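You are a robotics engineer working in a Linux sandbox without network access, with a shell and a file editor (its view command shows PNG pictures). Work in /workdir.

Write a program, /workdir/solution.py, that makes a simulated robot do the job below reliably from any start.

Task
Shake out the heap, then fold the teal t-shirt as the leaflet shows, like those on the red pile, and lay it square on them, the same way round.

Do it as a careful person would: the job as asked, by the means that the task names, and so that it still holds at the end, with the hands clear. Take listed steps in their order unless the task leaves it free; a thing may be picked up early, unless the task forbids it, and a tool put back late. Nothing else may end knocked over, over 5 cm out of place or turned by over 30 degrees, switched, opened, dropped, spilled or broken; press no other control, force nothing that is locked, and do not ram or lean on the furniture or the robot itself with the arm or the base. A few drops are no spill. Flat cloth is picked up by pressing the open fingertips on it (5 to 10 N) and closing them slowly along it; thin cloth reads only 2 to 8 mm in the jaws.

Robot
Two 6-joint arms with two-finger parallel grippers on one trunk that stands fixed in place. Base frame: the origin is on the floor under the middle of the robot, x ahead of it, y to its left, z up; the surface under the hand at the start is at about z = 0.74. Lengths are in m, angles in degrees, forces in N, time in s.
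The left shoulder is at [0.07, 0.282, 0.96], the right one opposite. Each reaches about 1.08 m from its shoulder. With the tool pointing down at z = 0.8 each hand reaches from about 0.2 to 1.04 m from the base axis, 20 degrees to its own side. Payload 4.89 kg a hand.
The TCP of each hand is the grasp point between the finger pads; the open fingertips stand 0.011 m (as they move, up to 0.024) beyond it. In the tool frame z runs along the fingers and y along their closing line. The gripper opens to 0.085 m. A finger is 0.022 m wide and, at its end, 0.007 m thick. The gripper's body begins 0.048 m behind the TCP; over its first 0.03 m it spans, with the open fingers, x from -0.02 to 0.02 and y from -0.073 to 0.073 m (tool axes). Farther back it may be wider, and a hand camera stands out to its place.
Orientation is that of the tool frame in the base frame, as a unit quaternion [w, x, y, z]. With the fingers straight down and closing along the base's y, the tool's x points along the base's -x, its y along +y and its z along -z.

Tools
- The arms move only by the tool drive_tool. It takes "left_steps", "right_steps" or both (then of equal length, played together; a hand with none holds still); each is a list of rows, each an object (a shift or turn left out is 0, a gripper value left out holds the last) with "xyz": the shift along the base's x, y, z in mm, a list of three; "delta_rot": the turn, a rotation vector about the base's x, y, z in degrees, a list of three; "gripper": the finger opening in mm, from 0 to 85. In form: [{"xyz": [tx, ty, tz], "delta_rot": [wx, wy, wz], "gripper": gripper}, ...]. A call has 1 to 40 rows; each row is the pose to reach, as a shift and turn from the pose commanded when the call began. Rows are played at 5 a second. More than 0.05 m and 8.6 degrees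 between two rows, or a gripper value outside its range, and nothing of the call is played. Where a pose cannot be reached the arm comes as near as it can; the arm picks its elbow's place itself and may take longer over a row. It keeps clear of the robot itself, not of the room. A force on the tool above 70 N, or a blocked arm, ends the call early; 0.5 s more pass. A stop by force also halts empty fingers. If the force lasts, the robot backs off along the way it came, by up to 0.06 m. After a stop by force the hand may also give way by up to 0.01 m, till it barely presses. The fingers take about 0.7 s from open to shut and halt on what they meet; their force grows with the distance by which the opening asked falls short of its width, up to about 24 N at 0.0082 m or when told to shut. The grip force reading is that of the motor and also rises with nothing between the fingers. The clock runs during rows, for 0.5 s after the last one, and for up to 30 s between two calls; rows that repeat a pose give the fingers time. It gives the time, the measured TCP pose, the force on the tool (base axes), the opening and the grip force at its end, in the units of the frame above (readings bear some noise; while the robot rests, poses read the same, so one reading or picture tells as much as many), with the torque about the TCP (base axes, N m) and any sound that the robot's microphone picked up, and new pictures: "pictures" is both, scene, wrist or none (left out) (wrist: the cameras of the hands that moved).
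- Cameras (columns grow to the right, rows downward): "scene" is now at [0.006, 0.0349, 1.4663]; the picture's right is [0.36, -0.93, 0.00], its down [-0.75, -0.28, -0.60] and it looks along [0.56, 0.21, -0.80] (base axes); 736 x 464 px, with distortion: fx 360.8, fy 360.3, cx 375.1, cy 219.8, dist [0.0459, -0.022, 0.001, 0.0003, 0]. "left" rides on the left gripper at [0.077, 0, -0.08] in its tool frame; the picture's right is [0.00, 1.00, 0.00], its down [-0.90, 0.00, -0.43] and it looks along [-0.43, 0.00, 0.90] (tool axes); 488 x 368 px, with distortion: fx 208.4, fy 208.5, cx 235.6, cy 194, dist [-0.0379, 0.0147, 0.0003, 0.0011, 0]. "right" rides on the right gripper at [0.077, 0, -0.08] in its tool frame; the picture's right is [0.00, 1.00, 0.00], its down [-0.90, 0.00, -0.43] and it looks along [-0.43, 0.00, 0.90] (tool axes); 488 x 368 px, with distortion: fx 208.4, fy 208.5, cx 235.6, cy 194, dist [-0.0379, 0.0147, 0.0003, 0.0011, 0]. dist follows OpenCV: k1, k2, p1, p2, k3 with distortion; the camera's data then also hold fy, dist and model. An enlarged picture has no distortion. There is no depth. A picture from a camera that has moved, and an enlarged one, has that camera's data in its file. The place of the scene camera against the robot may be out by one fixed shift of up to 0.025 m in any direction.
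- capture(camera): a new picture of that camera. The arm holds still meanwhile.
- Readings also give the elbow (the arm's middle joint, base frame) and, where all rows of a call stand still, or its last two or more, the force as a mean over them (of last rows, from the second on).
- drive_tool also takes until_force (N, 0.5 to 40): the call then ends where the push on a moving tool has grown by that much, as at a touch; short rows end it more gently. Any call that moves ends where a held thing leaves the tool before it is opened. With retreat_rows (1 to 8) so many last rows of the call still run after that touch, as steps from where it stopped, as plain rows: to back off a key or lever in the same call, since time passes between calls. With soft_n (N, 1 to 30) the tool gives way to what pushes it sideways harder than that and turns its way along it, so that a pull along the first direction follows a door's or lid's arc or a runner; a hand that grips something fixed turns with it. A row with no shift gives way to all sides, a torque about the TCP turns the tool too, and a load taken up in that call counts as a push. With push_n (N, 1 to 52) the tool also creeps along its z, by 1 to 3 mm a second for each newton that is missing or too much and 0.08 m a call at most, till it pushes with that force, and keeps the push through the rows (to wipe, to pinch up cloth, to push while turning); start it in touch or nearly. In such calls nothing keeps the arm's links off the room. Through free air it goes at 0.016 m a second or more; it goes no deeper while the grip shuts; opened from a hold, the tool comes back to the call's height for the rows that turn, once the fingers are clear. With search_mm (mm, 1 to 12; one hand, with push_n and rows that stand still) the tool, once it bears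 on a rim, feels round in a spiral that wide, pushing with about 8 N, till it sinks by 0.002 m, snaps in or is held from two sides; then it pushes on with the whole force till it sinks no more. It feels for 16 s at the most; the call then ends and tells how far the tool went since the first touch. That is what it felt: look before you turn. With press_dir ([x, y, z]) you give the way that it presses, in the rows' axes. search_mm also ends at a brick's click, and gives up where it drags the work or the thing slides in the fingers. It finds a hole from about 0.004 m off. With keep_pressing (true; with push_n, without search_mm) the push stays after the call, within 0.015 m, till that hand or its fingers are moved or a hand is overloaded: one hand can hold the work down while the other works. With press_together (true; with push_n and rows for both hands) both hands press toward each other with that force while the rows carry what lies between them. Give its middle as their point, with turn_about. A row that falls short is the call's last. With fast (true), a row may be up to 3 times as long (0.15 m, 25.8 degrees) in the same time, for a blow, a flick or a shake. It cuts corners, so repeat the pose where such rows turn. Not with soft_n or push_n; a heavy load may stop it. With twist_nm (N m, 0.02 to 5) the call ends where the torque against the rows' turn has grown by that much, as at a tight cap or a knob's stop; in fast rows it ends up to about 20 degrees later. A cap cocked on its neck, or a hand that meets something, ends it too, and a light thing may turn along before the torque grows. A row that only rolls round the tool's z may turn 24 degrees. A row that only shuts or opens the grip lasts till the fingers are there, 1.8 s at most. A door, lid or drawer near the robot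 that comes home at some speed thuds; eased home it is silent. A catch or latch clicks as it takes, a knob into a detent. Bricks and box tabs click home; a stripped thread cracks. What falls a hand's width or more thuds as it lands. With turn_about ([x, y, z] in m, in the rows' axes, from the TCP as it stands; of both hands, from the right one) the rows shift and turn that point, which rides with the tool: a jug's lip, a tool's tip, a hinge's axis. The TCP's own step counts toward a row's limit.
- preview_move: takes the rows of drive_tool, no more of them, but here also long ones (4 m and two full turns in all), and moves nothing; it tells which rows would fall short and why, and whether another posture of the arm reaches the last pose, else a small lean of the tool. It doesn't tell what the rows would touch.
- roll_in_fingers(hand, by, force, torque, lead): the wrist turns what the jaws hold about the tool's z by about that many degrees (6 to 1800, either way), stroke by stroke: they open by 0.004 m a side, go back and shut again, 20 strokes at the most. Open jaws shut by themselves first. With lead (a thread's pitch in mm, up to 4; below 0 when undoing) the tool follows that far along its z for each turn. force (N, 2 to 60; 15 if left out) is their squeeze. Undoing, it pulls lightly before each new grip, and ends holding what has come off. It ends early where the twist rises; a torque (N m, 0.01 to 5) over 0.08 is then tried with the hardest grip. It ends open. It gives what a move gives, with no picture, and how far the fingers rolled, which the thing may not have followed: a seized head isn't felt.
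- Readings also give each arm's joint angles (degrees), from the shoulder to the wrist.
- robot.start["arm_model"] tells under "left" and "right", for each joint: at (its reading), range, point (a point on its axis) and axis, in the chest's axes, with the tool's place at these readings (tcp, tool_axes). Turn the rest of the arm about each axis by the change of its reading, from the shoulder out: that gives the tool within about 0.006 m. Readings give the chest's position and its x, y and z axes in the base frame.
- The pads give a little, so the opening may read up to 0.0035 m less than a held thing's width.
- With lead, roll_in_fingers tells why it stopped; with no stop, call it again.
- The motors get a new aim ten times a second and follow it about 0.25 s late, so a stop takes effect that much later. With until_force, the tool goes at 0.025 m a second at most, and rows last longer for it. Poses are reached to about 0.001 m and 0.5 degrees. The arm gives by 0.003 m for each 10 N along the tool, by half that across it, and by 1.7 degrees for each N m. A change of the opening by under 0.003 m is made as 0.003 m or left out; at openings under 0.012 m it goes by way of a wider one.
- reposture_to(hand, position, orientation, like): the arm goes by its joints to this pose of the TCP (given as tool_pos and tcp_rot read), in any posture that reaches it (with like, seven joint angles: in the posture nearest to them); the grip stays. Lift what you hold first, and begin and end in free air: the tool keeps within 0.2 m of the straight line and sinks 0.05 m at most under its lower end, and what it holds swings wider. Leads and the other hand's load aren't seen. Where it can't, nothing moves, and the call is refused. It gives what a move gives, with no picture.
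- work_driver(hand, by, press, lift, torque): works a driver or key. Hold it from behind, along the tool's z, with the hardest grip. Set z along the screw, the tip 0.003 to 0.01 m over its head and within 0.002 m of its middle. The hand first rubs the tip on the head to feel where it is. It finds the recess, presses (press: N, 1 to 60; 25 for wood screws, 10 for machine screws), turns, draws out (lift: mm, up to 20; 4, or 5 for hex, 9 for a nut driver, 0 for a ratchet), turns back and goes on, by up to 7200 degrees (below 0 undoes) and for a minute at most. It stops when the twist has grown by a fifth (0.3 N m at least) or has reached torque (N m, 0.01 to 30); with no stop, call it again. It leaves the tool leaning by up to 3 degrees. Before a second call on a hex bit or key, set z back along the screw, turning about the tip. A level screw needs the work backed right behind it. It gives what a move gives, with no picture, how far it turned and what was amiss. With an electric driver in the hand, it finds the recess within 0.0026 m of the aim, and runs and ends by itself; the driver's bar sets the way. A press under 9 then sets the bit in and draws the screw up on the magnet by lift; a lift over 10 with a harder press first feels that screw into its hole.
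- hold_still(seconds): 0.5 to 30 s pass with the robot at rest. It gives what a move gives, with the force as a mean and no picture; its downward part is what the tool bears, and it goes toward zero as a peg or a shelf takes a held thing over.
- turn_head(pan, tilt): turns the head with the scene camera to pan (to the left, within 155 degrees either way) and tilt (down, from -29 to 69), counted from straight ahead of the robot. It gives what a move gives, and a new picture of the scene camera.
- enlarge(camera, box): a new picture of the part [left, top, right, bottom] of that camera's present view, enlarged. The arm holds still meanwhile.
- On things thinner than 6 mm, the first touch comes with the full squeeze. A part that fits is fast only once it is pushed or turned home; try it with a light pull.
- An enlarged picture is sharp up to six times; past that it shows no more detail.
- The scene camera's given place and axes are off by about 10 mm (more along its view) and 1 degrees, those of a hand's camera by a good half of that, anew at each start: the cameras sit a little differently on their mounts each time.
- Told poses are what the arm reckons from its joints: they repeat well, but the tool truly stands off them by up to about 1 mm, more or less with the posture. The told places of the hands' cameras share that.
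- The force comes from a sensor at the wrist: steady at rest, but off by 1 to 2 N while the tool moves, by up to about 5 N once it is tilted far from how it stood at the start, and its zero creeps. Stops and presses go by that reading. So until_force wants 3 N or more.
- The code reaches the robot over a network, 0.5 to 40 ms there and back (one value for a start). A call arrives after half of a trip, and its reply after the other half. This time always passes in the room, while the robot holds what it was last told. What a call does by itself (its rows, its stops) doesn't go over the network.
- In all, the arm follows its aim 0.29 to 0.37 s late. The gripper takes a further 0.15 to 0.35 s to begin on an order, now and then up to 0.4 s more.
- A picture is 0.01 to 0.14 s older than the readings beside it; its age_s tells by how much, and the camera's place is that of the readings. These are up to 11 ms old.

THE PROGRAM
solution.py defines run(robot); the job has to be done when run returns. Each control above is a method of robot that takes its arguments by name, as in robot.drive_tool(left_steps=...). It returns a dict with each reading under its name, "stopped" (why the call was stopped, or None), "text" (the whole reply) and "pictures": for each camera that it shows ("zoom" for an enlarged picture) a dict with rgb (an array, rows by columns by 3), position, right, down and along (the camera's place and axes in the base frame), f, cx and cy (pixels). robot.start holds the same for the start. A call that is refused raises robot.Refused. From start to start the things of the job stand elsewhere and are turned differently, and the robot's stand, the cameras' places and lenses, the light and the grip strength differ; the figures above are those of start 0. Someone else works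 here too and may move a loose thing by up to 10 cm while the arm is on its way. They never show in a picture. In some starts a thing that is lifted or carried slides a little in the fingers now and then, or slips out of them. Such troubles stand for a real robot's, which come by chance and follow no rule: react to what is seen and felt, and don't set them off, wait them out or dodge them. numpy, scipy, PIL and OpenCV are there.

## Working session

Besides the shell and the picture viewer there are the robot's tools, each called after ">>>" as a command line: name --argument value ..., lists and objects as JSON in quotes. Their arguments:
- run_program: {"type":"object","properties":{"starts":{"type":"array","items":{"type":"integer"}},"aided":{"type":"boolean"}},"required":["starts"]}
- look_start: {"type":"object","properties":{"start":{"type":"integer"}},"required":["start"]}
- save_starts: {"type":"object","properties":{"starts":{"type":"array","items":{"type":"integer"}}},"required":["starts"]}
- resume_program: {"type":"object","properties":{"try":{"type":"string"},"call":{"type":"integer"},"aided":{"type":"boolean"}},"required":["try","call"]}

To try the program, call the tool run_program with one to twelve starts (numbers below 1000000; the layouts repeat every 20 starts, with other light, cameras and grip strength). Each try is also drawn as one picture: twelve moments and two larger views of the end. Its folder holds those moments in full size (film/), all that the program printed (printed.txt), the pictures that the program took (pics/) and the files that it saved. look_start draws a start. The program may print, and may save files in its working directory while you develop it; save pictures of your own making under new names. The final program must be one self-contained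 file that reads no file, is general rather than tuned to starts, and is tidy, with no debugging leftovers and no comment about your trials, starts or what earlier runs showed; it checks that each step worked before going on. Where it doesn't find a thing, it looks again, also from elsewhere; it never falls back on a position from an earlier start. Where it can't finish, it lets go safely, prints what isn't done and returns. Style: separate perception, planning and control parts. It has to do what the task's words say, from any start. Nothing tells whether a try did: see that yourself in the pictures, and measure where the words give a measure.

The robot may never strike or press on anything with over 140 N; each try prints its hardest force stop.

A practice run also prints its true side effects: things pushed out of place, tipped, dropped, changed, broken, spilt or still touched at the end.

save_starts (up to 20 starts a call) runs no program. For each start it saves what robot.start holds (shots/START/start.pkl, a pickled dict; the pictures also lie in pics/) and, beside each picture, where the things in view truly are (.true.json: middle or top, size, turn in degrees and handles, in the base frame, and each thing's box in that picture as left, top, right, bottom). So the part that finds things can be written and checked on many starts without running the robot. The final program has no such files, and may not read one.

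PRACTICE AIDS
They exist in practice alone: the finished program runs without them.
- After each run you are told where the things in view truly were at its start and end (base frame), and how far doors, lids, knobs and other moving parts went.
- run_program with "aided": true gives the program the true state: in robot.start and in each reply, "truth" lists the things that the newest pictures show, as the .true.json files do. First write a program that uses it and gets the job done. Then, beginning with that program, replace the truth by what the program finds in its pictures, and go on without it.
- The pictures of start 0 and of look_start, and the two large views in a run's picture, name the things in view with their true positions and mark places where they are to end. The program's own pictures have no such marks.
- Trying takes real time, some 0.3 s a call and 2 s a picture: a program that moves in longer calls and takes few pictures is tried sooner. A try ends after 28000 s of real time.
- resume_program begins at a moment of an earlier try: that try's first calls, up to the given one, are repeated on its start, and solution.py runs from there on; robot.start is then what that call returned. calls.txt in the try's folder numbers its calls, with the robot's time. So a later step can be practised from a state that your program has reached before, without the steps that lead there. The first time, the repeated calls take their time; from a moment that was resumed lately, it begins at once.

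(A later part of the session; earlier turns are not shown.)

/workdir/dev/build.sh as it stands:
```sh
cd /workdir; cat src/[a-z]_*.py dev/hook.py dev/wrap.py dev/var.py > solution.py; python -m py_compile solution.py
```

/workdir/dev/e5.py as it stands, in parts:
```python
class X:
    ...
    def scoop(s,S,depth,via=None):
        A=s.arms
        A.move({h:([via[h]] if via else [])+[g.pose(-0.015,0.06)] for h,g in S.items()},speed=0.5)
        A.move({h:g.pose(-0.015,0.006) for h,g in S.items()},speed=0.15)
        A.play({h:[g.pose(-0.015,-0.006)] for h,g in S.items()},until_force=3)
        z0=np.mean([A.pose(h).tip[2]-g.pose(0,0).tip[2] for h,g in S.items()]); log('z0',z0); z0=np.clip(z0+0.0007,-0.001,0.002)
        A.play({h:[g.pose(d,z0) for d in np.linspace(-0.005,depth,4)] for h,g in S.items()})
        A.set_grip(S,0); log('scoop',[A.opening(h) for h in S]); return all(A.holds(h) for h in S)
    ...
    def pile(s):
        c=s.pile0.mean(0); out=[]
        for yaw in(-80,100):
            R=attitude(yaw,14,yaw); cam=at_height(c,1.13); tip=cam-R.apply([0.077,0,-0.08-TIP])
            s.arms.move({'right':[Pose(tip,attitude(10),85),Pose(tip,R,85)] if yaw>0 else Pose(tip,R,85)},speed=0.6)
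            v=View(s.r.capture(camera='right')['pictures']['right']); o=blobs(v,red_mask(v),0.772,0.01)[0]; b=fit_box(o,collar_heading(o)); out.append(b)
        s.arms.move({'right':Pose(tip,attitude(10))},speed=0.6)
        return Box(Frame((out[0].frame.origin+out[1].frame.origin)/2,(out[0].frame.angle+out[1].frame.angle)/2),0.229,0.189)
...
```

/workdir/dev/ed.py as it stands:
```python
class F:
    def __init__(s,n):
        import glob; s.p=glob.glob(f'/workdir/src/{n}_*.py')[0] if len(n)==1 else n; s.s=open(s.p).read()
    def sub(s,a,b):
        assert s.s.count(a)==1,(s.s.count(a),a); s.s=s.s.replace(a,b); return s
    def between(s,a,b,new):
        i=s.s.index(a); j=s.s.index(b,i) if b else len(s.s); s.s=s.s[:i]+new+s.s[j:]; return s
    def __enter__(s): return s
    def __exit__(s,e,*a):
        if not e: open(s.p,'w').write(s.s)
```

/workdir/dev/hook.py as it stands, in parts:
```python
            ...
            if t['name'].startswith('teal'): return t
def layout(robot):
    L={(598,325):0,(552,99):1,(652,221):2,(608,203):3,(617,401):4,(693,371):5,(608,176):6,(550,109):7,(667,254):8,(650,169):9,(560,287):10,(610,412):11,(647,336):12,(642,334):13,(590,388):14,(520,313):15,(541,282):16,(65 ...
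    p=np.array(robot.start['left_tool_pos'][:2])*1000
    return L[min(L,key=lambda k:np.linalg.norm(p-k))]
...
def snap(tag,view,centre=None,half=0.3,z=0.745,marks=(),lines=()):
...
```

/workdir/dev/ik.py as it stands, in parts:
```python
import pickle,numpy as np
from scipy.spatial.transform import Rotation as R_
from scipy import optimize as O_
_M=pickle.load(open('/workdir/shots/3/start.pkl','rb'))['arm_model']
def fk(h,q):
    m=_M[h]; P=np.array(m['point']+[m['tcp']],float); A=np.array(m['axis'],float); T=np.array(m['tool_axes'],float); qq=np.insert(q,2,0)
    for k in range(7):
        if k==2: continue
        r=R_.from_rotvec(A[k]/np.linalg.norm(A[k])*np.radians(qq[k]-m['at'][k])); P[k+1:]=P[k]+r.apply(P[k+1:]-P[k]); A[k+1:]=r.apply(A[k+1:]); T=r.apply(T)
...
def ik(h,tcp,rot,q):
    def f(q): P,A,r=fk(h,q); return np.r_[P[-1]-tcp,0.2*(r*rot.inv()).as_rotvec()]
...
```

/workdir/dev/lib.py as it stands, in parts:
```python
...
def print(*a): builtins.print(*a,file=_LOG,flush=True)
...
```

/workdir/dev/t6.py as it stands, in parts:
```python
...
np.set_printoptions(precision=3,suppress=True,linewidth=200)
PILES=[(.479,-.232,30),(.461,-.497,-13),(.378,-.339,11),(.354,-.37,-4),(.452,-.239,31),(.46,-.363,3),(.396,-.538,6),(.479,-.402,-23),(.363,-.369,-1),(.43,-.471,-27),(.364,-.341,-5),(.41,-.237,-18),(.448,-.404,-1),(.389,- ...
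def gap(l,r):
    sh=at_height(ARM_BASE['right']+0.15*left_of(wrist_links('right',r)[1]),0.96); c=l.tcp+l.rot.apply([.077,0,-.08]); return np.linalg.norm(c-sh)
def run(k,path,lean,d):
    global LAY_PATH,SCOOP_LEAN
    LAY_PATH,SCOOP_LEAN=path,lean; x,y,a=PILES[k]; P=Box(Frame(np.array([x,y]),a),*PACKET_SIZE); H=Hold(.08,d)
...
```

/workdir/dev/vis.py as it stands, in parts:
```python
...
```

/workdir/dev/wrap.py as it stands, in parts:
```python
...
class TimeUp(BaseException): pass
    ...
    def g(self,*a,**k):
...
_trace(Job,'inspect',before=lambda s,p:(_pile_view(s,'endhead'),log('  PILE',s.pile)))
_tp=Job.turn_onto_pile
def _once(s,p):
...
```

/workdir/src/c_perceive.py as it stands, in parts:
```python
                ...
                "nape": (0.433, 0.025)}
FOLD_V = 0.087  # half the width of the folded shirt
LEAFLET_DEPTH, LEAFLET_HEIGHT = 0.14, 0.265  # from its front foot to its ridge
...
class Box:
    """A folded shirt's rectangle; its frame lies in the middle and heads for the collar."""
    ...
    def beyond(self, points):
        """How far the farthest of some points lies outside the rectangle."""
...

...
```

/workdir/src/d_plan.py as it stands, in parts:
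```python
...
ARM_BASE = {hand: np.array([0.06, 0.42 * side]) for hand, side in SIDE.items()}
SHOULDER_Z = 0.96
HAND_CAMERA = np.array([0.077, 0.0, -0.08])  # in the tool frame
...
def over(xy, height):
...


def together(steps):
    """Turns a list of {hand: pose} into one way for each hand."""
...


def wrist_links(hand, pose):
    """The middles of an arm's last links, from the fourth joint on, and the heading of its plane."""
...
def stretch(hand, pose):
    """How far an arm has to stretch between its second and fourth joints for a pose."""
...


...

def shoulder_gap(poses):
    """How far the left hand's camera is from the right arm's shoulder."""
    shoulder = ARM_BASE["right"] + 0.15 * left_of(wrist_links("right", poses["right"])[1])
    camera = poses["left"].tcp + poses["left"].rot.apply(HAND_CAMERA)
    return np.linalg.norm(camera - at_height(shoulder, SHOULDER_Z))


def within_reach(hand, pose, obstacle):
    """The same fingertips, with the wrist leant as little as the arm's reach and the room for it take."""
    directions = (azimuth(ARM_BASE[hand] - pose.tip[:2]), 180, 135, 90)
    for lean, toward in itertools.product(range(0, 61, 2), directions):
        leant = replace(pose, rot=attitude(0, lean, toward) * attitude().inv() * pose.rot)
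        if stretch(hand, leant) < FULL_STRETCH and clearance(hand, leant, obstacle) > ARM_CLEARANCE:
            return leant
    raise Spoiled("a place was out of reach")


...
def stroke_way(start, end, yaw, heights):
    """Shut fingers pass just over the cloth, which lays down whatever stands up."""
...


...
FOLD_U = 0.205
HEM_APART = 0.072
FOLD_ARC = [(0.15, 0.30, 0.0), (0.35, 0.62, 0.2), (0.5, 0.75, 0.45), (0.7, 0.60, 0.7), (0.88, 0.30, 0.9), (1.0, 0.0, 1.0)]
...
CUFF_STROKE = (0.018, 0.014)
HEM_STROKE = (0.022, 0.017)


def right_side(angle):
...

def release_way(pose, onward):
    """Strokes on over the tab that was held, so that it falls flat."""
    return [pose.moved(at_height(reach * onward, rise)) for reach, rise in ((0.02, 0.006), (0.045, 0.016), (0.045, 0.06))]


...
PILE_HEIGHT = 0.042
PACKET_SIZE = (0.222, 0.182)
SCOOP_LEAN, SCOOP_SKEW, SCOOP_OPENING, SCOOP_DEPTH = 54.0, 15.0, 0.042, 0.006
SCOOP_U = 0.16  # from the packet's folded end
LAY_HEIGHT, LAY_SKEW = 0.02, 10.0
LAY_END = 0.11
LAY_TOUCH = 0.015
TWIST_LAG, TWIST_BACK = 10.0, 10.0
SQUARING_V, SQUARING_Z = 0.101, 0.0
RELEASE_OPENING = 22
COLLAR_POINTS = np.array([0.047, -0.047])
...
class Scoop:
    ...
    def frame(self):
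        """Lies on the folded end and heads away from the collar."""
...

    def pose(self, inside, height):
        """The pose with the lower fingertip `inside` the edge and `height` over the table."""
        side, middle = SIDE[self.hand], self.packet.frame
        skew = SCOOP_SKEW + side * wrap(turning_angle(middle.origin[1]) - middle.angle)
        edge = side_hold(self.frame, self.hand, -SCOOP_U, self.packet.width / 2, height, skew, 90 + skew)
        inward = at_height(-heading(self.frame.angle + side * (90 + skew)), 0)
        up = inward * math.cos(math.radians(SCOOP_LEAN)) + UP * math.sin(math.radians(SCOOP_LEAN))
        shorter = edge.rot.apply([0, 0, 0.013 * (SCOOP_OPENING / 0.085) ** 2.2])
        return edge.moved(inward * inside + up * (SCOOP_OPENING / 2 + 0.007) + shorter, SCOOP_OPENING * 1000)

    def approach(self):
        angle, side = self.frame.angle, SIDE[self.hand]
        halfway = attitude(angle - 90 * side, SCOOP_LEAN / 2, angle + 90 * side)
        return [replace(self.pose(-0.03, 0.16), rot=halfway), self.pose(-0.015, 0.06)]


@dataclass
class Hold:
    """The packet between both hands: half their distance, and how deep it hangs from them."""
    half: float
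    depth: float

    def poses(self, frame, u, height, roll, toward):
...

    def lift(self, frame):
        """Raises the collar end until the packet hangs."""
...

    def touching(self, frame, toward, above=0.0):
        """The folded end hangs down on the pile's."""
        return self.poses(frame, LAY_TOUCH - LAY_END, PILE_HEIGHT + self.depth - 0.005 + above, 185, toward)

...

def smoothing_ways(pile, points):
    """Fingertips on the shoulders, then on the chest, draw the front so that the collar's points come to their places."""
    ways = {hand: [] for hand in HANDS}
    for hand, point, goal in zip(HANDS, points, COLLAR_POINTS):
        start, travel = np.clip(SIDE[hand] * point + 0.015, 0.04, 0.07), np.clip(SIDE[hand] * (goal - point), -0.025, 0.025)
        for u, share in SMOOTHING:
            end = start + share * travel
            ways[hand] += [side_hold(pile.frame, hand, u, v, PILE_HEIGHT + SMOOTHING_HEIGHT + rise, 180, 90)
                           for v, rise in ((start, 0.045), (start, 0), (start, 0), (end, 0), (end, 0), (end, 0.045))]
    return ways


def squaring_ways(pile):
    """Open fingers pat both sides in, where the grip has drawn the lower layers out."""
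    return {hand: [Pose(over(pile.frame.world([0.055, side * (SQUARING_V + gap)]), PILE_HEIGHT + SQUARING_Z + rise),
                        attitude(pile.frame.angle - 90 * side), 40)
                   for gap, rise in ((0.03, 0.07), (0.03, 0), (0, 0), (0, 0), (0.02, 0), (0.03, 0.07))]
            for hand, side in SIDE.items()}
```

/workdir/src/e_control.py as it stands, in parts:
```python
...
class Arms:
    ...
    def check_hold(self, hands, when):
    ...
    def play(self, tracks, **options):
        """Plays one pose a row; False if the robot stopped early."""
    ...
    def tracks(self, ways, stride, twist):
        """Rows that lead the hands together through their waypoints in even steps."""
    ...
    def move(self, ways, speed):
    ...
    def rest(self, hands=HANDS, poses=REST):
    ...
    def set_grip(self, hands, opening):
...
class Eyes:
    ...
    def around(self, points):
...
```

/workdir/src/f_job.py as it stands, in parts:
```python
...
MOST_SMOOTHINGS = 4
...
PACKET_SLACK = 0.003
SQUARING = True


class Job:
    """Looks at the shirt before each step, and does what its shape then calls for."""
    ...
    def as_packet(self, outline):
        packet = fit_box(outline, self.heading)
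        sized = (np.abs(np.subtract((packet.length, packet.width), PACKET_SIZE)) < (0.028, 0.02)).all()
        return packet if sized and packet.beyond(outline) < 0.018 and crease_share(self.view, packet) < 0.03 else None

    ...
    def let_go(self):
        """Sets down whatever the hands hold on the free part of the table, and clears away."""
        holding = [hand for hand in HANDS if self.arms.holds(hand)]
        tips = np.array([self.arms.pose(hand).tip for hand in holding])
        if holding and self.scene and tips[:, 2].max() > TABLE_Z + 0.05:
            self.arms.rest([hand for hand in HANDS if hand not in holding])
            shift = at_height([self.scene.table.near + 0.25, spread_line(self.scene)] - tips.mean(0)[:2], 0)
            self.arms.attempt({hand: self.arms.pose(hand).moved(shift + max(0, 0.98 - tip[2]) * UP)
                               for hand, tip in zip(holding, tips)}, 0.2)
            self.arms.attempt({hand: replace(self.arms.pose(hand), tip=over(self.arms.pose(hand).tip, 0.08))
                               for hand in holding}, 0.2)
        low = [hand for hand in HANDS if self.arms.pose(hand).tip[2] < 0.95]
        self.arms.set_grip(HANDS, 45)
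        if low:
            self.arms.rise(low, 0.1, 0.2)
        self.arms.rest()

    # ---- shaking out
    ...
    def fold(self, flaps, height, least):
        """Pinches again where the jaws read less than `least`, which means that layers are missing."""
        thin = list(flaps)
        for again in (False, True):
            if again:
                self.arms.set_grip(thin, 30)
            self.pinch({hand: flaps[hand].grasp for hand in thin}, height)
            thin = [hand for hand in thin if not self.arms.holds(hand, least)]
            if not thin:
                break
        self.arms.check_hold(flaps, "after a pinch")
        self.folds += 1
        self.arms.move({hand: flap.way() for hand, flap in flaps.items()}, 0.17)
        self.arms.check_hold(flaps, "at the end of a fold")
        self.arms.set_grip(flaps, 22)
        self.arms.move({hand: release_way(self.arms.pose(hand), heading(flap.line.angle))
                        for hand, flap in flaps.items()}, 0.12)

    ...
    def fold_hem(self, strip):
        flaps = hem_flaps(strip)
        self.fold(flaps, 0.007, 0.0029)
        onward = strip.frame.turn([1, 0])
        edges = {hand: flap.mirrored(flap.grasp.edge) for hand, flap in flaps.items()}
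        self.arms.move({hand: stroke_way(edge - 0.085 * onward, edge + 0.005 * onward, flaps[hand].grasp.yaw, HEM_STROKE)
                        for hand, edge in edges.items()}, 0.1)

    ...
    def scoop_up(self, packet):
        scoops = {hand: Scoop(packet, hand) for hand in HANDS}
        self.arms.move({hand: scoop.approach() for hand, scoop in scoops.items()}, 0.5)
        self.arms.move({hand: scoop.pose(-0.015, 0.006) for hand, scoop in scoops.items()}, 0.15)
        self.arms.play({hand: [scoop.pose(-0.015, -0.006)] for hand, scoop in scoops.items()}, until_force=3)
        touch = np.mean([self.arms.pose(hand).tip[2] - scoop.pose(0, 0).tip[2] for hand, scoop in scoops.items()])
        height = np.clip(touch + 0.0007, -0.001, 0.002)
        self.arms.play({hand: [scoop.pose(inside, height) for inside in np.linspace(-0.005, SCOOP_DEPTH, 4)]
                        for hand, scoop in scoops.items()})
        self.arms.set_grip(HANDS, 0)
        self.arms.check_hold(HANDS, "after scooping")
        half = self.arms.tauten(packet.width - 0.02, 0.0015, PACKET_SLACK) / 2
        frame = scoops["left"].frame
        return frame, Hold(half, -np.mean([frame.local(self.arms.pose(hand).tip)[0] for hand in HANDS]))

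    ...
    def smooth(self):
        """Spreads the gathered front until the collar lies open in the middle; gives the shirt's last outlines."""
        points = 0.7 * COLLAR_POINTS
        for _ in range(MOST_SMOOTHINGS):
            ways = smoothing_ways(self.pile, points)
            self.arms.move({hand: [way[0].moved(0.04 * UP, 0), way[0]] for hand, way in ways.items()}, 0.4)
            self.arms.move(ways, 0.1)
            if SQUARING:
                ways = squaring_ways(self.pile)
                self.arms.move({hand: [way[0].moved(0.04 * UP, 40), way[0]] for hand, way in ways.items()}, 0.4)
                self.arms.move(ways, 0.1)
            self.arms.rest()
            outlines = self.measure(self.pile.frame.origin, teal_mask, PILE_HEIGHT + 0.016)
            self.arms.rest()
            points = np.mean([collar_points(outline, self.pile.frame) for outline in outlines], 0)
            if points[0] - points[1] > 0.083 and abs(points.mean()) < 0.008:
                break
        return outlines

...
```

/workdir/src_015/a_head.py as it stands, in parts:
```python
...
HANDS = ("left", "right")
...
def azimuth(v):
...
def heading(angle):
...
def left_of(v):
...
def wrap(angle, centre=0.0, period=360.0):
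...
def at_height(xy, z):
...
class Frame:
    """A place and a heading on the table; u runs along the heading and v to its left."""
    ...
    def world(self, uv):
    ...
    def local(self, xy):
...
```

```bash
cd /workdir && PYTHONPATH=dev python - <<'E'
from ed import F
with F('c') as f:
    f.sub("FOLD_V = 0.087  #","FOLD_V = 0.089  #")
with F('d') as f:
    f.between("def shoulder_gap(poses):","def within_reach",'''def shoulder_gap(poses):
    """How far the nearer of the hand cameras is from the right arm's shoulder."""
    aside = left_of(wrist_links("right", poses["right"])[1])
    shoulder = [at_height(ARM_BASE["right"] + offset * aside, SHOULDER_Z) for offset in (0, 0.075, 0.15)]
    cameras = [pose.tcp + pose.rot.apply(HAND_CAMERA) for pose in poses.values()]
    return spatial.distance.cdist(cameras, shoulder).min()


''')
    f.sub("HEM_APART = 0.072","HEM_APART = 0.074")
    f.sub("HEM_STROKE = (0.022, 0.017)","HEM_STROKE = (0.022, 0.017)\nHEM_STROKE_FROM = 0.085\nHEM_RELEASE = ((0.02, 0.006), (0.045, 0.016), (0.045, 0.06))")
    f.sub("PACKET_SIZE = (0.222, 0.182)","PACKET_SIZE = (0.222, 0.185)")
    f.sub("LAY_TOUCH = 0.015\nTWIST_LAG, TWIST_BACK = 10.0, 10.0\nSQUARING_V, SQUARING_Z = 0.101, 0.0\n","TWIST_LAG, TWIST_BACK = 13.0, 10.0\n")
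    f.between("\n\ndef squaring_ways",None,"")
    f.sub("SCOOP_LEAN, SCOOP_SKEW, SCOOP_OPENING, SCOOP_DEPTH = 54.0, 15.0, 0.042, 0.006","SCOOP_LEAN, SCOOP_SKEW, SCOOP_OPENING = 54.0, 15.0, 0.042\nSCOOP_PATH = [(20, 0, 42), (20, 8, 42), (16, 12, 24), (14, 14, 10), (14, 14, 6)]")
    f.sub("def pose(self, inside, height):","def pose(self, inside, height, opening=SCOOP_OPENING):")
    f.sub("0.013 * (SCOOP_OPENING / 0.085) ** 2.2","0.013 * (opening / 0.085) ** 2.2")
    f.sub("up * (SCOOP_OPENING / 2 + 0.007) + shorter, SCOOP_OPENING * 1000)","up * (opening / 2 + 0.007) + shorter, opening * 1000)")
    f.sub('''self.pose(-0.015, 0.06)]
''','''self.pose(-0.015, 0.06)]

    def rows(self, floor):
        """In along the table, then shut on the way back out, so that the lowest layer is not pushed in."""
        path = np.array([(-10, 0, SCOOP_PATH[0][2]), *SCOOP_PATH]) / 1000
        steps = np.vstack([np.linspace(a, b, 1 + math.ceil(np.abs(b - a).max() / 0.005))[1:] for a, b in zip(path, path[1:])])
        return [self.pose(inside, floor + height, opening) for inside, height, opening in steps]
''')
    f.between("    def touching(self","def smoothing_ways",'''    def touching(self, frame, ahead, toward, above=0.0):
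        """The folded end hangs down on the pile's."""
        return self.poses(frame, ahead - LAY_END, PILE_HEIGHT + self.depth - 0.005 + above, 185, toward)

    def carry_and_lay(self, pile):
        """The way to over the pile, and the way on which the packet rolls down toward the pile's collar."""
        ahead, toward = max(itertools.product((0.015, 0.03, 0.045, 0.06), (75, 65, 55)),
                            key=lambda choice: min(0.128, shoulder_gap(self.touching(pile.frame, *choice))))
        beside = Frame(pile.frame.world([0.09, 0.2]), pile.frame.angle)
        end = self.depth - LAY_END
        steps = [(ahead + 0.027 - LAY_END, PILE_HEIGHT + self.depth - 0.025, 180, toward + 3),
                 (end - 0.022, PILE_HEIGHT + LAY_HEIGHT + 0.025, 180 - LAY_SKEW, 90 - LAY_SKEW),
                 (end, PILE_HEIGHT + LAY_HEIGHT, 180 - LAY_SKEW, 90 - LAY_SKEW)]
        return (together([self.touching(frame, ahead, toward, 0.02) for frame in (beside, pile.frame)]),
                together([self.touching(pile.frame, ahead, toward), *(self.poses(pile.frame, *step) for step in steps)]))


''')
    f.sub('''def release_way(pose, onward):''','''def release_way(pose, onward, steps=((0.02, 0.006), (0.045, 0.016), (0.045, 0.06))):''')
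    f.sub("for reach, rise in ((0.02, 0.006), (0.045, 0.016), (0.045, 0.06))]","for reach, rise in steps]")
with F('f') as f:
    f.sub("SQUARING = True\n","")
    f.between("            if SQUARING:","            self.arms.rest()\n            outlines","")
    f.between("        self.arms.play({hand: [scoop.pose(inside, height)","        self.arms.set_grip(HANDS, 0)\n        self.arms.check_hold(HANDS, \"after scooping\")","        self.arms.play({hand: scoop.rows(height) for hand, scoop in scoops.items()})\n")
    f.sub("packet.width - 0.02, 0.0015","packet.width - 0.014, 0.0015")
    f.sub("        self.arms.move({hand: stroke_way(edge - 0.085 * onward,","        if HEM_STROKE: self.arms.move({hand: stroke_way(edge - HEM_STROKE_FROM * onward,")
    f.sub("heading(flap.line.angle))\n","heading(flap.line.angle), *([HEM_RELEASE] if self.folds == 3 else []))\n")
    f.sub("packet.beyond(outline) < 0.018","packet.beyond(outline) < 0.015")
with F('dev/hook.py') as f:
    f.between("def layout(robot):","_NS=[0]",'''PILES=[(.479,-.232,30),(.461,-.497,-13),(.378,-.339,11),(.354,-.37,-4),(.452,-.239,31),(.46,-.363,3),(.396,-.538,6),(.479,-.402,-23),(.363,-.369,-1),(.43,-.471,-27),(.364,-.341,-5),(.41,-.237,-18),(.448,-.404,-1),(.389,-.342,20),(.538,-.348,17),(.411,-.362,-9),(.453,-.395,25),(.56,-.374,30),(.365,-.373,-16),(.401,-.394,-4)]
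def layout(robot):
    reds=[t['centre'] for t in robot.start.get('truth') or [] if 'red' in t['name'] and t['centre'][2]>0.76]
    return int(np.argmin(np.linalg.norm(np.array(PILES)[:,:2]-reds[0][:2],axis=1))) if reds else -1
''')
with F('dev/wrap.py') as f:
    f.sub("_tp=Job.turn_onto_pile",'''def _peek(s,tag):
    c=np.mean([s.arms.pose(h).tip for h in HANDS],0); snap(tag,s.eyes.around([over(c[:2]+d,z) for d in((-.22,-.15),(-.22,.15),(.08,.15),(.08,-.15)) for z in(0,.05)]))
_rw=release_way; _fold=Job.fold
def _fold2(s,flaps,*a):
    _fold(s,flaps,*a)
    if s.folds==3 and globals().get('PEEK'): _peek(s,'released')
Job.fold=_fold2
_tp=Job.turn_onto_pile''')
E
cat > dev/t9.py <<'E'
import sys,glob; sys.path.insert(0,'dev')
exec(''.join(open(f).read() for f in sorted(glob.glob('src/[a-e]_*.py'))))
np.set_printoptions(precision=3,suppress=True,linewidth=200)
from ik import follow
PILES=[(.479,-.232,30),(.461,-.497,-13),(.378,-.339,11),(.354,-.37,-4),(.452,-.239,31),(.46,-.363,3),(.396,-.538,6),(.479,-.402,-23),(.363,-.369,-1),(.43,-.471,-27),(.364,-.341,-5),(.41,-.237,-18),(.448,-.404,-1),(.389,-.342,20),(.538,-.348,17),(.411,-.362,-9),(.453,-.395,25),(.56,-.374,30),(.365,-.373,-16),(.401,-.394,-4),(.32,-.35,0),(.33,-.25,-20),(.34,-.5,20)]
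for k,(x,y,a) in enumerate(PILES):
    P=Box(Frame(np.array([x,y]),a),*PACKET_SIZE); H=Hold(.078,.153); c,l=H.carry_and_lay(P)
    W={h:[within_reach(h,p,np.zeros((0,3))) for p in c[h]+l[h]] for h in HANDS}
    class A(Arms):
        def __init__(s): pass
        def pose(s,h): return H.lift(Frame(np.array([.66,.03]),4))[h][-1]
    T=A().tracks(W,0.01,4); g=[shoulder_gap(dict(left=l_,right=r)) for l_,r in zip(T['left'],T['right'])]; i=np.argmin(g)
    print(k,'gap %.3f at %.2f'%(g[i],i/len(g)),'touch u %.3f'%P.frame.local(l['left'][0].tip)[0],'toward %.0f'%wrap(azimuth(-l['left'][0].rot.apply([0,0,1]))-a),'stretch',np.ptp([0]),*[np.array([min(s),max(s)]) for s in([stretch(h,p) for p in T[h]] for h in HANDS)])
E
python dev/t9.py
```

```text
0 gap 0.199 at 0.71 touch u -0.095 toward 75 stretch 0 [0.208 0.431] [0.484 0.558]
1 gap 0.174 at 0.72 touch u -0.095 toward 75 stretch 0 [0.443 0.748] [0.422 0.487]
2 gap 0.133 at 0.73 touch u -0.095 toward 75 stretch 0 [0.292 0.487] [0.359 0.486]
3 gap 0.144 at 0.55 touch u -0.095 toward 75 stretch 0 [0.395 0.545] [0.316 0.484]
4 gap 0.170 at 0.71 touch u -0.095 toward 75 stretch 0 [0.193 0.43 ] [0.462 0.535]
5 gap 0.181 at 0.69 touch u -0.095 toward 75 stretch 0 [0.422 0.58 ] [0.41  0.487]
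6 gap 0.134 at 0.76 touch u -0.080 toward 55 stretch 0 [0.439 0.693] [0.472 0.527]
7 gap 0.176 at 0.71 touch u -0.095 toward 75 stretch 0 [0.447 0.733] [0.33  0.486]
8 gap 0.159 at 0.78 touch u -0.095 toward 75 stretch 0 [0.378 0.539] [0.328 0.485]
9 gap 0.173 at 0.72 touch u -0.095 toward 75 stretch 0 [0.446 0.771] [0.334 0.485]
10 gap 0.136 at 0.58 touch u -0.095 toward 75 stretch 0 [0.396 0.529] [0.302 0.484]
11 gap 0.133 at 0.72 touch u -0.095 toward 55 stretch 0 [0.444 0.608] [0.244 0.488]
12 gap 0.163 at 0.70 touch u -0.095 toward 75 stretch 0 [0.438 0.619] [0.403 0.487]
13 gap 0.141 at 0.74 touch u -0.080 toward 55 stretch 0 [0.321 0.493] [0.445 0.489]
14 gap 0.218 at 0.70 touch u -0.095 toward 75 stretch 0 [0.386 0.578] [0.491 0.589]
15 gap 0.166 at 0.70 touch u -0.095 toward 75 stretch 0 [0.441 0.591] [0.328 0.485]
16 gap 0.131 at 0.74 touch u -0.095 toward 65 stretch 0 [0.349 0.554] [0.477 0.551]
17 gap 0.219 at 0.71 touch u -0.095 toward 75 stretch 0 [0.361 0.584] [0.493 0.662]
18 gap 0.135 at 0.72 touch u -0.095 toward 65 stretch 0 [0.442 0.6  ] [0.298 0.485]
19 gap 0.158 at 0.70 touch u -0.095 toward 75 stretch 0 [0.434 0.593] [0.357 0.485]
20 gap 0.120 at 0.53 touch u -0.095 toward 75 stretch 0 [0.326 0.495] [0.296 0.484]
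21 gap 0.078 at 0.86 touch u -0.050 toward 55 stretch 0 [0.444 0.601] [0.178 0.487]
22 gap 0.075 at 0.89 touch u -0.050 toward 55 stretch 0 [0.399 0.625] [0.442 0.502]
```

```bash
cd /workdir && PYTHONPATH=dev python - <<'E'
from ed import F
with F('d') as f:
    f.sub("Frame(pile.frame.world([0.09, 0.2]), pile.frame.angle)","Frame(pile.frame.origin + [0.1, 0.18], pile.frame.angle)")
E
python dev/t9.py | head -20
cat > dev/var.py <<'E'
COMMON=dict(ONCE=True,cap=165,MOST_SMOOTHINGS=2,PEEK=True)
P1=[(20,0,42),(20,8,42),(16,12,24),(14,14,10),(14,14,6)]
P2=[(28,0,42),(26,10,42),(18,14,26),(15,15,10),(15,15,6)]
P3=[(14,0,42),(14,8,36),(14,12,20),(14,14,6)]
P4=[(24,0,50),(24,14,50),(14,16,40),(14,16,20),(14,16,6)]
P5=[(22,0,42),(22,8,30),(22,12,16),(14,14,14),(14,14,6)]
P6=[(34,0,46),(30,12,46),(20,15,20),(16,15,12),(16,15,6)]
P7=[(20,0,42),(20,4,30),(17,6,16),(13,6,10),(13,6,6)]
P8=[(26,0,48),(26,22,48),(18,24,30),(13,24,12),(13,24,6)]
def _v(p,stroke,start=.085,**k): return dict(SCOOP_PATH=p,HEM_STROKE=stroke,HEM_STROKE_FROM=start,**k)
UPR=((0.012,0.008),(0.03,0.025),(0.03,0.06))
VAR={1:_v(P1,None),3:_v(P2,(.03,.02),.055),5:_v(P3,(.026,.02),.05,HEM_RELEASE=UPR),6:_v(P4,None,HEM_RELEASE=UPR),8:_v(P5,(.032,.022)),10:_v(P6,(.022,.017),.045),
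 12:_v(P7,None),13:_v(P8,(.03,.02),.055,HEM_RELEASE=UPR),14:_v(P1,(.032,.024),.06),16:_v(P2,None,HEM_RELEASE=UPR),17:_v(P4,(.026,.02),.05),19:_v(P5,(.022,.017))}
E
sh dev/build.sh && python dev/dry.py 2>&1 | grep -v leant | tail -25
```

```text
0 gap 0.199 at 0.70 touch u -0.095 toward 75 stretch 0 [0.329 0.435] [0.494 0.593]
1 gap 0.174 at 0.72 touch u -0.095 toward 75 stretch 0 [0.442 0.748] [0.4   0.486]
2 gap 0.133 at 0.72 touch u -0.095 toward 75 stretch 0 [0.351 0.487] [0.372 0.487]
3 gap 0.145 at 0.55 touch u -0.095 toward 75 stretch 0 [0.399 0.545] [0.317 0.484]
4 gap 0.170 at 0.70 touch u -0.095 toward 75 stretch 0 [0.312 0.434] [0.48  0.573]
5 gap 0.181 at 0.69 touch u -0.095 toward 75 stretch 0 [0.436 0.58 ] [0.413 0.488]
6 gap 0.134 at 0.76 touch u -0.080 toward 55 stretch 0 [0.44  0.693] [0.482 0.527]
7 gap 0.176 at 0.70 touch u -0.095 toward 75 stretch 0 [0.445 0.733] [0.321 0.484]
8 gap 0.159 at 0.77 touch u -0.095 toward 75 stretch 0 [0.394 0.539] [0.334 0.485]
9 gap 0.155 at 0.56 touch u -0.095 toward 75 stretch 0 [0.444 0.771] [0.296 0.483]
10 gap 0.136 at 0.58 touch u -0.095 toward 75 stretch 0 [0.396 0.529] [0.302 0.484]
11 gap 0.133 at 0.72 touch u -0.095 toward 55 stretch 0 [0.443 0.561] [0.244 0.487]
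12 gap 0.163 at 0.70 touch u -0.095 toward 75 stretch 0 [0.439 0.619] [0.41  0.487]
13 gap 0.141 at 0.72 touch u -0.080 toward 55 stretch 0 [0.408 0.493] [0.445 0.529]
14 gap 0.218 at 0.69 touch u -0.095 toward 75 stretch 0 [0.434 0.578] [0.493 0.589]
15 gap 0.166 at 0.60 touch u -0.095 toward 75 stretch 0 [0.44  0.591] [0.328 0.484]
16 gap 0.131 at 0.72 touch u -0.095 toward 65 stretch 0 [0.416 0.554] [0.493 0.575]
17 gap 0.219 at 0.70 touch u -0.095 toward 75 stretch 0 [0.424 0.584] [0.496 0.671]
18 gap 0.132 at 0.58 touch u -0.095 toward 65 stretch 0 [0.441 0.6  ] [0.298 0.484]
19 gap 0.158 at 0.71 touch u -0.095 toward 75 stretch 0 [0.434 0.593] [0.358 0.485]
case 0.204 0.17263925265707358 Frame(origin=array([0.3277371 , 0.17263925]), angle=0) gap 0.052
done 188.9999999999999 0
case 0.204 0.17263925265707358 Frame(origin=array([0.697     , 0.17263925]), angle=180) gap 0.052
done 185.59999999999985 0
case 0.28 0.19408940065762942 Frame(origin=array([0.773    , 0.1940894]), angle=180) gap 0.163
done 184.39999999999992 0
case 0.2 0.05 Frame(origin=array([0.285, 0.05 ]), angle=0) gap 0.122
done 182.29999999999993 0
case 0.3 0.11399557862888396 Frame(origin=array([0.793     , 0.11399558]), angle=180) gap 0.176
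done 185.3999999999999 0
case 0.2 0.1290013255751819 Frame(origin=array([0.30382895, 0.12900133]), angle=0) gap 0.119
done 189.1999999999999 0
case 0.2 0.05 Frame(origin=array([0.285, 0.05 ]), angle=0) gap 0.138
done 181.49999999999994 0
case 0.2 0.19123987510580143 Frame(origin=array([0.74021053, 0.19123988]), angle=180) gap 0.087
done 185.9999999999999 0
```

>>> run_program --starts '[41,43,45,46,48,50,52,53,54,56,57,59]' --aided true

```text
start 41: the program ran to its end; ended at 167 s after 94 calls; force stops 0; side effects: none; picture: runs/017_start41/film.png
truly, at the start (base frame, m): teal t-shirt middle [0.553, -0.088, 0.742], its own corners (two of the hem, then the upper outer ends) [[0.322, -0.255, 0.742], [0.321, 0.078, 0.742], [0.667, 0.165, 0.743], [0.669, -0.34, 0.743]], the middle of its top edge [0.756, -0.087, 0.742], 100% lying open; folded red t-shirt middle [0.461, -0.497, 0.771], turned -103.0 degrees; folded red t-shirt middle [0.471, -0.498, 0.75], turned -106.0 degrees
truly, at the end (base frame, m): teal t-shirt middle [0.444, -0.496, 0.795], its own corners (two of the hem, then the upper outer ends) [[0.551, -0.466, 0.788], [0.533, -0.573, 0.783], [0.461, -0.44, 0.792], [0.471, -0.53, 0.796]], the middle of its top edge [0.53, -0.517, 0.783], 26% lying open; folded red t-shirt middle [0.461, -0.497, 0.771], turned -103.0 degrees; folded red t-shirt middle [0.471, -0.498, 0.75], turned -106.0 degrees

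start 43: the program ran to its end; ended at 166 s after 96 calls; force stops 0; side effects: shirt is still touched; picture: runs/017_start43/film.png
truly, at the start (base frame, m): teal t-shirt middle [0.46, 0.047, 0.742], its own corners (two of the hem, then the upper outer ends) [[0.23, -0.121, 0.742], [0.227, 0.212, 0.742], [0.573, 0.3, 0.743], [0.577, -0.205, 0.743]], the middle of its top edge [0.663, 0.048, 0.742], 100% lying open; folded red t-shirt middle [0.354, -0.37, 0.771], turned -94.0 degrees; folded red t-shirt middle [0.364, -0.371, 0.75], turned -96.0 degrees; t-shirt leaflet middle [0.771, -0.389, 0.873], turned -95.0 degrees
truly, at the end (base frame, m): teal t-shirt middle [0.55, 0.052, 1.049], its own corners (two of the hem, then the upper outer ends) [[0.58, -0.163, 1.132], [0.575, 0.005, 0.978], [0.56, 0.307, 1.137], [0.515, -0.049, 0.845]], the middle of its top edge [0.546, 0.173, 0.928], 18% lying open

start 45: the program ran to its end; ended at 121 s after 79 calls; force stops 0; side effects: shirt is still touched; picture: runs/017_start45/film.png
truly, at the start (base frame, m): teal t-shirt middle [0.455, 0.058, 0.742], its own corners (two of the hem, then the upper outer ends) [[0.22, -0.104, 0.742], [0.227, 0.229, 0.742], [0.575, 0.308, 0.743], [0.565, -0.197, 0.743]], the middle of its top edge [0.658, 0.054, 0.742], 100% lying open; t-shirt leaflet middle [0.766, -0.338, 0.873], turned -95.0 degrees; folded red t-shirt middle [0.46, -0.363, 0.771], turned -87.0 degrees; folded red t-shirt middle [0.471, -0.357, 0.75], turned -90.0 degrees
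truly, at the end (base frame, m): teal t-shirt middle [0.402, -0.196, 0.848], its own corners (two of the hem, then the upper outer ends) [[0.458, -0.175, 0.925], [0.463, -0.153, 0.805], [0.47, -0.239, 0.761], [0.412, -0.226, 0.826]], the middle of its top edge [0.477, -0.188, 0.869], 12% lying open; folded red t-shirt middle [0.46, -0.363, 0.771], turned -87.0 degrees; folded red t-shirt middle [0.471, -0.357, 0.75], turned -90.0 degrees; t-shirt leaflet middle [0.766, -0.338, 0.873], turned -95.0 degrees

start 46: the program ran to its end; ended at 164 s after 93 calls; force stops 0; side effects: none; picture: runs/017_start46/film.png
truly, at the start (base frame, m): teal t-shirt middle [0.458, -0.068, 0.742], its own corners (two of the hem, then the upper outer ends) [[0.225, -0.232, 0.742], [0.229, 0.101, 0.742], [0.576, 0.183, 0.743], [0.57, -0.322, 0.743]], the middle of its top edge [0.661, -0.071, 0.742], 100% lying open; t-shirt leaflet middle [0.783, -0.426, 0.873], turned -85.0 degrees; folded red t-shirt middle [0.396, -0.538, 0.771], turned -84.0 degrees; folded red t-shirt middle [0.408, -0.529, 0.75], turned -87.0 degrees
truly, at the end (base frame, m): teal t-shirt middle [0.381, -0.525, 0.797], its own corners (two of the hem, then the upper outer ends) [[0.453, -0.48, 0.792], [0.461, -0.57, 0.784], [0.386, -0.478, 0.795], [0.372, -0.547, 0.8]], the middle of its top edge [0.485, -0.536, 0.783], 27% lying open

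start 48: the program ran to its end; ended at 161 s after 94 calls; force stops 0; side effects: none; picture: runs/017_start48/film.png
truly, at the start (base frame, m): teal t-shirt middle [0.434, 0.023, 0.742], its own corners (two of the hem, then the upper outer ends) [[0.204, -0.145, 0.742], [0.201, 0.188, 0.742], [0.547, 0.276, 0.743], [0.551, -0.228, 0.743]], the middle of its top edge [0.637, 0.025, 0.742], 100% lying open; t-shirt leaflet middle [0.781, -0.375, 0.873], turned -87.0 degrees; folded red t-shirt middle [0.363, -0.369, 0.771], turned -91.0 degrees; folded red t-shirt middle [0.373, -0.367, 0.75], turned -94.0 degrees
truly, at the end (base frame, m): teal t-shirt middle [0.35, -0.361, 0.794], its own corners (two of the hem, then the upper outer ends) [[0.443, -0.33, 0.791], [0.443, -0.412, 0.791], [0.368, -0.313, 0.792], [0.368, -0.415, 0.798]], the middle of its top edge [0.437, -0.365, 0.788], 28% lying open

start 50: the program ran to its end; ended at 122 s after 76 calls; force stops 0; side effects: shirt is still touched; picture: runs/017_start50/film.png
truly, at the start (base frame, m): teal t-shirt middle [0.459, 0.037, 0.742], its own corners (two of the hem, then the upper outer ends) [[0.228, -0.13, 0.742], [0.227, 0.203, 0.742], [0.573, 0.29, 0.743], [0.575, -0.215, 0.743]], the middle of its top edge [0.662, 0.038, 0.742], 100% lying open; t-shirt leaflet middle [0.768, -0.398, 0.873], turned -89.0 degrees; folded red t-shirt middle [0.364, -0.341, 0.771], turned -95.0 degrees; folded red t-shirt middle [0.374, -0.343, 0.75], turned -98.0 degrees
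truly, at the end (base frame, m): teal t-shirt middle [0.26, -0.321, 0.907], its own corners (two of the hem, then the upper outer ends) [[0.312, -0.289, 0.943], [0.307, -0.386, 0.941], [0.255, -0.283, 0.94], [0.265, -0.357, 0.935]], the middle of its top edge [0.319, -0.325, 0.942], 13% lying open; folded red t-shirt middle [0.364, -0.341, 0.771], turned -95.0 degrees; folded red t-shirt middle [0.374, -0.343, 0.75], turned -98.0 degrees

start 52: the program ran to its end; ended at 165 s after 95 calls; force stops 0; side effects: shirt is still touched; picture: runs/017_start52/film.png
truly, at the start (base frame, m): teal t-shirt middle [0.455, 0.024, 0.742], its own corners (two of the hem, then the upper outer ends) [[0.225, -0.144, 0.742], [0.222, 0.189, 0.742], [0.568, 0.277, 0.743], [0.572, -0.228, 0.743]], the middle of its top edge [0.658, 0.025, 0.742], 100% lying open; t-shirt leaflet middle [0.771, -0.385, 0.873], turned -85.0 degrees; folded red t-shirt middle [0.448, -0.404, 0.771], turned -91.0 degrees; folded red t-shirt middle [0.458, -0.402, 0.75], turned -93.0 degrees
truly, at the end (base frame, m): teal t-shirt middle [0.587, 0.131, 0.749], its own corners (two of the hem, then the upper outer ends) [[0.74, 0.188, 0.744], [0.697, -0.045, 0.758], [0.731, 0.207, 0.748], [0.394, 0.212, 0.742]], the middle of its top edge [0.482, 0.249, 0.749], 52% lying open; t-shirt leaflet middle [0.771, -0.385, 0.873], turned -85.0 degrees; folded red t-shirt middle [0.458, -0.402, 0.75], turned -93.0 degrees; folded red t-shirt middle [0.448, -0.404, 0.771], turned -91.0 degrees

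start 53: the program ran to its end; ended at 135 s after 86 calls; force stops 0; side effects: none; picture: runs/017_start53/film.png
truly, at the start (base frame, m): teal t-shirt middle [0.461, 0.057, 0.742], its own corners (two of the hem, then the upper outer ends) [[0.23, -0.111, 0.742], [0.229, 0.222, 0.742], [0.575, 0.31, 0.743], [0.577, -0.195, 0.743]], the middle of its top edge [0.664, 0.058, 0.742], 100% lying open; t-shirt leaflet middle [0.797, -0.307, 0.873], turned -89.0 degrees; folded red t-shirt middle [0.389, -0.342, 0.771], turned -70.0 degrees; folded red t-shirt middle [0.397, -0.333, 0.75], turned -73.0 degrees
truly, at the end (base frame, m): teal t-shirt middle [0.377, -0.35, 0.795], its own corners (two of the hem, then the upper outer ends) [[0.451, -0.278, 0.787], [0.491, -0.358, 0.787], [0.388, -0.291, 0.793], [0.416, -0.387, 0.795]], the middle of its top edge [0.478, -0.306, 0.783], 28% lying open

start 54: the program ran to its end; ended at 144 s after 86 calls; force stops 0; side effects: none; picture: runs/017_start54/film.png
truly, at the start (base frame, m): teal t-shirt middle [0.557, 0.06, 0.742], its own corners (two of the hem, then the upper outer ends) [[0.322, -0.102, 0.742], [0.329, 0.231, 0.742], [0.677, 0.31, 0.743], [0.667, -0.195, 0.743]], the middle of its top edge [0.76, 0.056, 0.742], 100% lying open; t-shirt leaflet middle [0.837, -0.371, 0.873], turned -90.0 degrees; folded red t-shirt middle [0.538, -0.348, 0.771], turned -73.0 degrees; folded red t-shirt middle [0.548, -0.337, 0.75], turned -75.0 degrees
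truly, at the end (base frame, m): teal t-shirt middle [0.526, -0.362, 0.793], its own corners (two of the hem, then the upper outer ends) [[0.602, -0.275, 0.786], [0.627, -0.366, 0.79], [0.521, -0.312, 0.793], [0.567, -0.394, 0.8]], the middle of its top edge [0.628, -0.327, 0.785], 29% lying open

start 56: the program ran to its end; ended at 167 s after 94 calls; force stops 0; side effects: shirt is still touched; picture: runs/017_start56/film.png
truly, at the start (base frame, m): teal t-shirt middle [0.462, 0.057, 0.742], its own corners (two of the hem, then the upper outer ends) [[0.229, -0.107, 0.742], [0.232, 0.226, 0.742], [0.58, 0.308, 0.743], [0.574, -0.197, 0.743]], the middle of its top edge [0.665, 0.055, 0.742], 100% lying open; folded red t-shirt middle [0.453, -0.395, 0.771], turned -65.0 degrees; t-shirt leaflet middle [0.757, -0.397, 0.873], turned -94.0 degrees; folded red t-shirt middle [0.46, -0.389, 0.75], turned -68.0 degrees
truly, at the end (base frame, m): teal t-shirt middle [0.486, 0.073, 0.751], its own corners (two of the hem, then the upper outer ends) [[0.32, 0.18, 0.755], [0.295, -0.051, 0.759], [0.557, -0.036, 0.741], [0.623, 0.239, 0.754]], the middle of its top edge [0.675, 0.043, 0.747], 56% lying open; folded red t-shirt middle [0.46, -0.389, 0.75], turned -68.0 degrees; folded red t-shirt middle [0.453, -0.395, 0.771], turned -65.0 degrees

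start 57: the program ran to its end; ended at 166 s after 95 calls; force stops 0; side effects: shirt is still touched; picture: runs/017_start57/film.png
truly, at the start (base frame, m): teal t-shirt middle [0.494, 0.066, 0.742], its own corners (two of the hem, then the upper outer ends) [[0.263, -0.101, 0.742], [0.262, 0.232, 0.742], [0.608, 0.319, 0.743], [0.61, -0.186, 0.743]], the middle of its top edge [0.697, 0.067, 0.742], 100% lying open; t-shirt leaflet middle [0.84, -0.349, 0.873], turned -92.0 degrees; folded red t-shirt middle [0.56, -0.374, 0.771], turned -60.0 degrees; folded red t-shirt middle [0.566, -0.369, 0.75], turned -63.0 degrees
truly, at the end (base frame, m): teal t-shirt middle [0.51, 0.107, 1.038], its own corners (two of the hem, then the upper outer ends) [[0.517, -0.006, 1.23], [0.525, 0.239, 1.231], [0.515, 0.26, 0.891], [0.491, -0.059, 0.925]], the middle of its top edge [0.521, 0.106, 0.843], 16% lying open

start 59: the program ran to its end; ended at 163 s after 98 calls; force stops 0; side effects: none; picture: runs/017_start59/film.png
truly, at the start (base frame, m): teal t-shirt middle [0.497, -0.014, 0.742], its own corners (two of the hem, then the upper outer ends) [[0.257, -0.168, 0.742], [0.275, 0.165, 0.742], [0.625, 0.232, 0.743], [0.598, -0.272, 0.743]], the middle of its top edge [0.7, -0.025, 0.742], 100% lying open; folded red t-shirt middle [0.401, -0.394, 0.771], turned -94.0 degrees; folded red t-shirt middle [0.411, -0.395, 0.75], turned -97.0 degrees; t-shirt leaflet middle [0.812, -0.453, 0.873], turned -88.0 degrees
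truly, at the end (base frame, m): teal t-shirt middle [0.384, -0.387, 0.794], its own corners (two of the hem, then the upper outer ends) [[0.481, -0.353, 0.792], [0.476, -0.425, 0.795], [0.413, -0.341, 0.791], [0.4, -0.435, 0.803]], the middle of its top edge [0.471, -0.416, 0.794], 26% lying open
```

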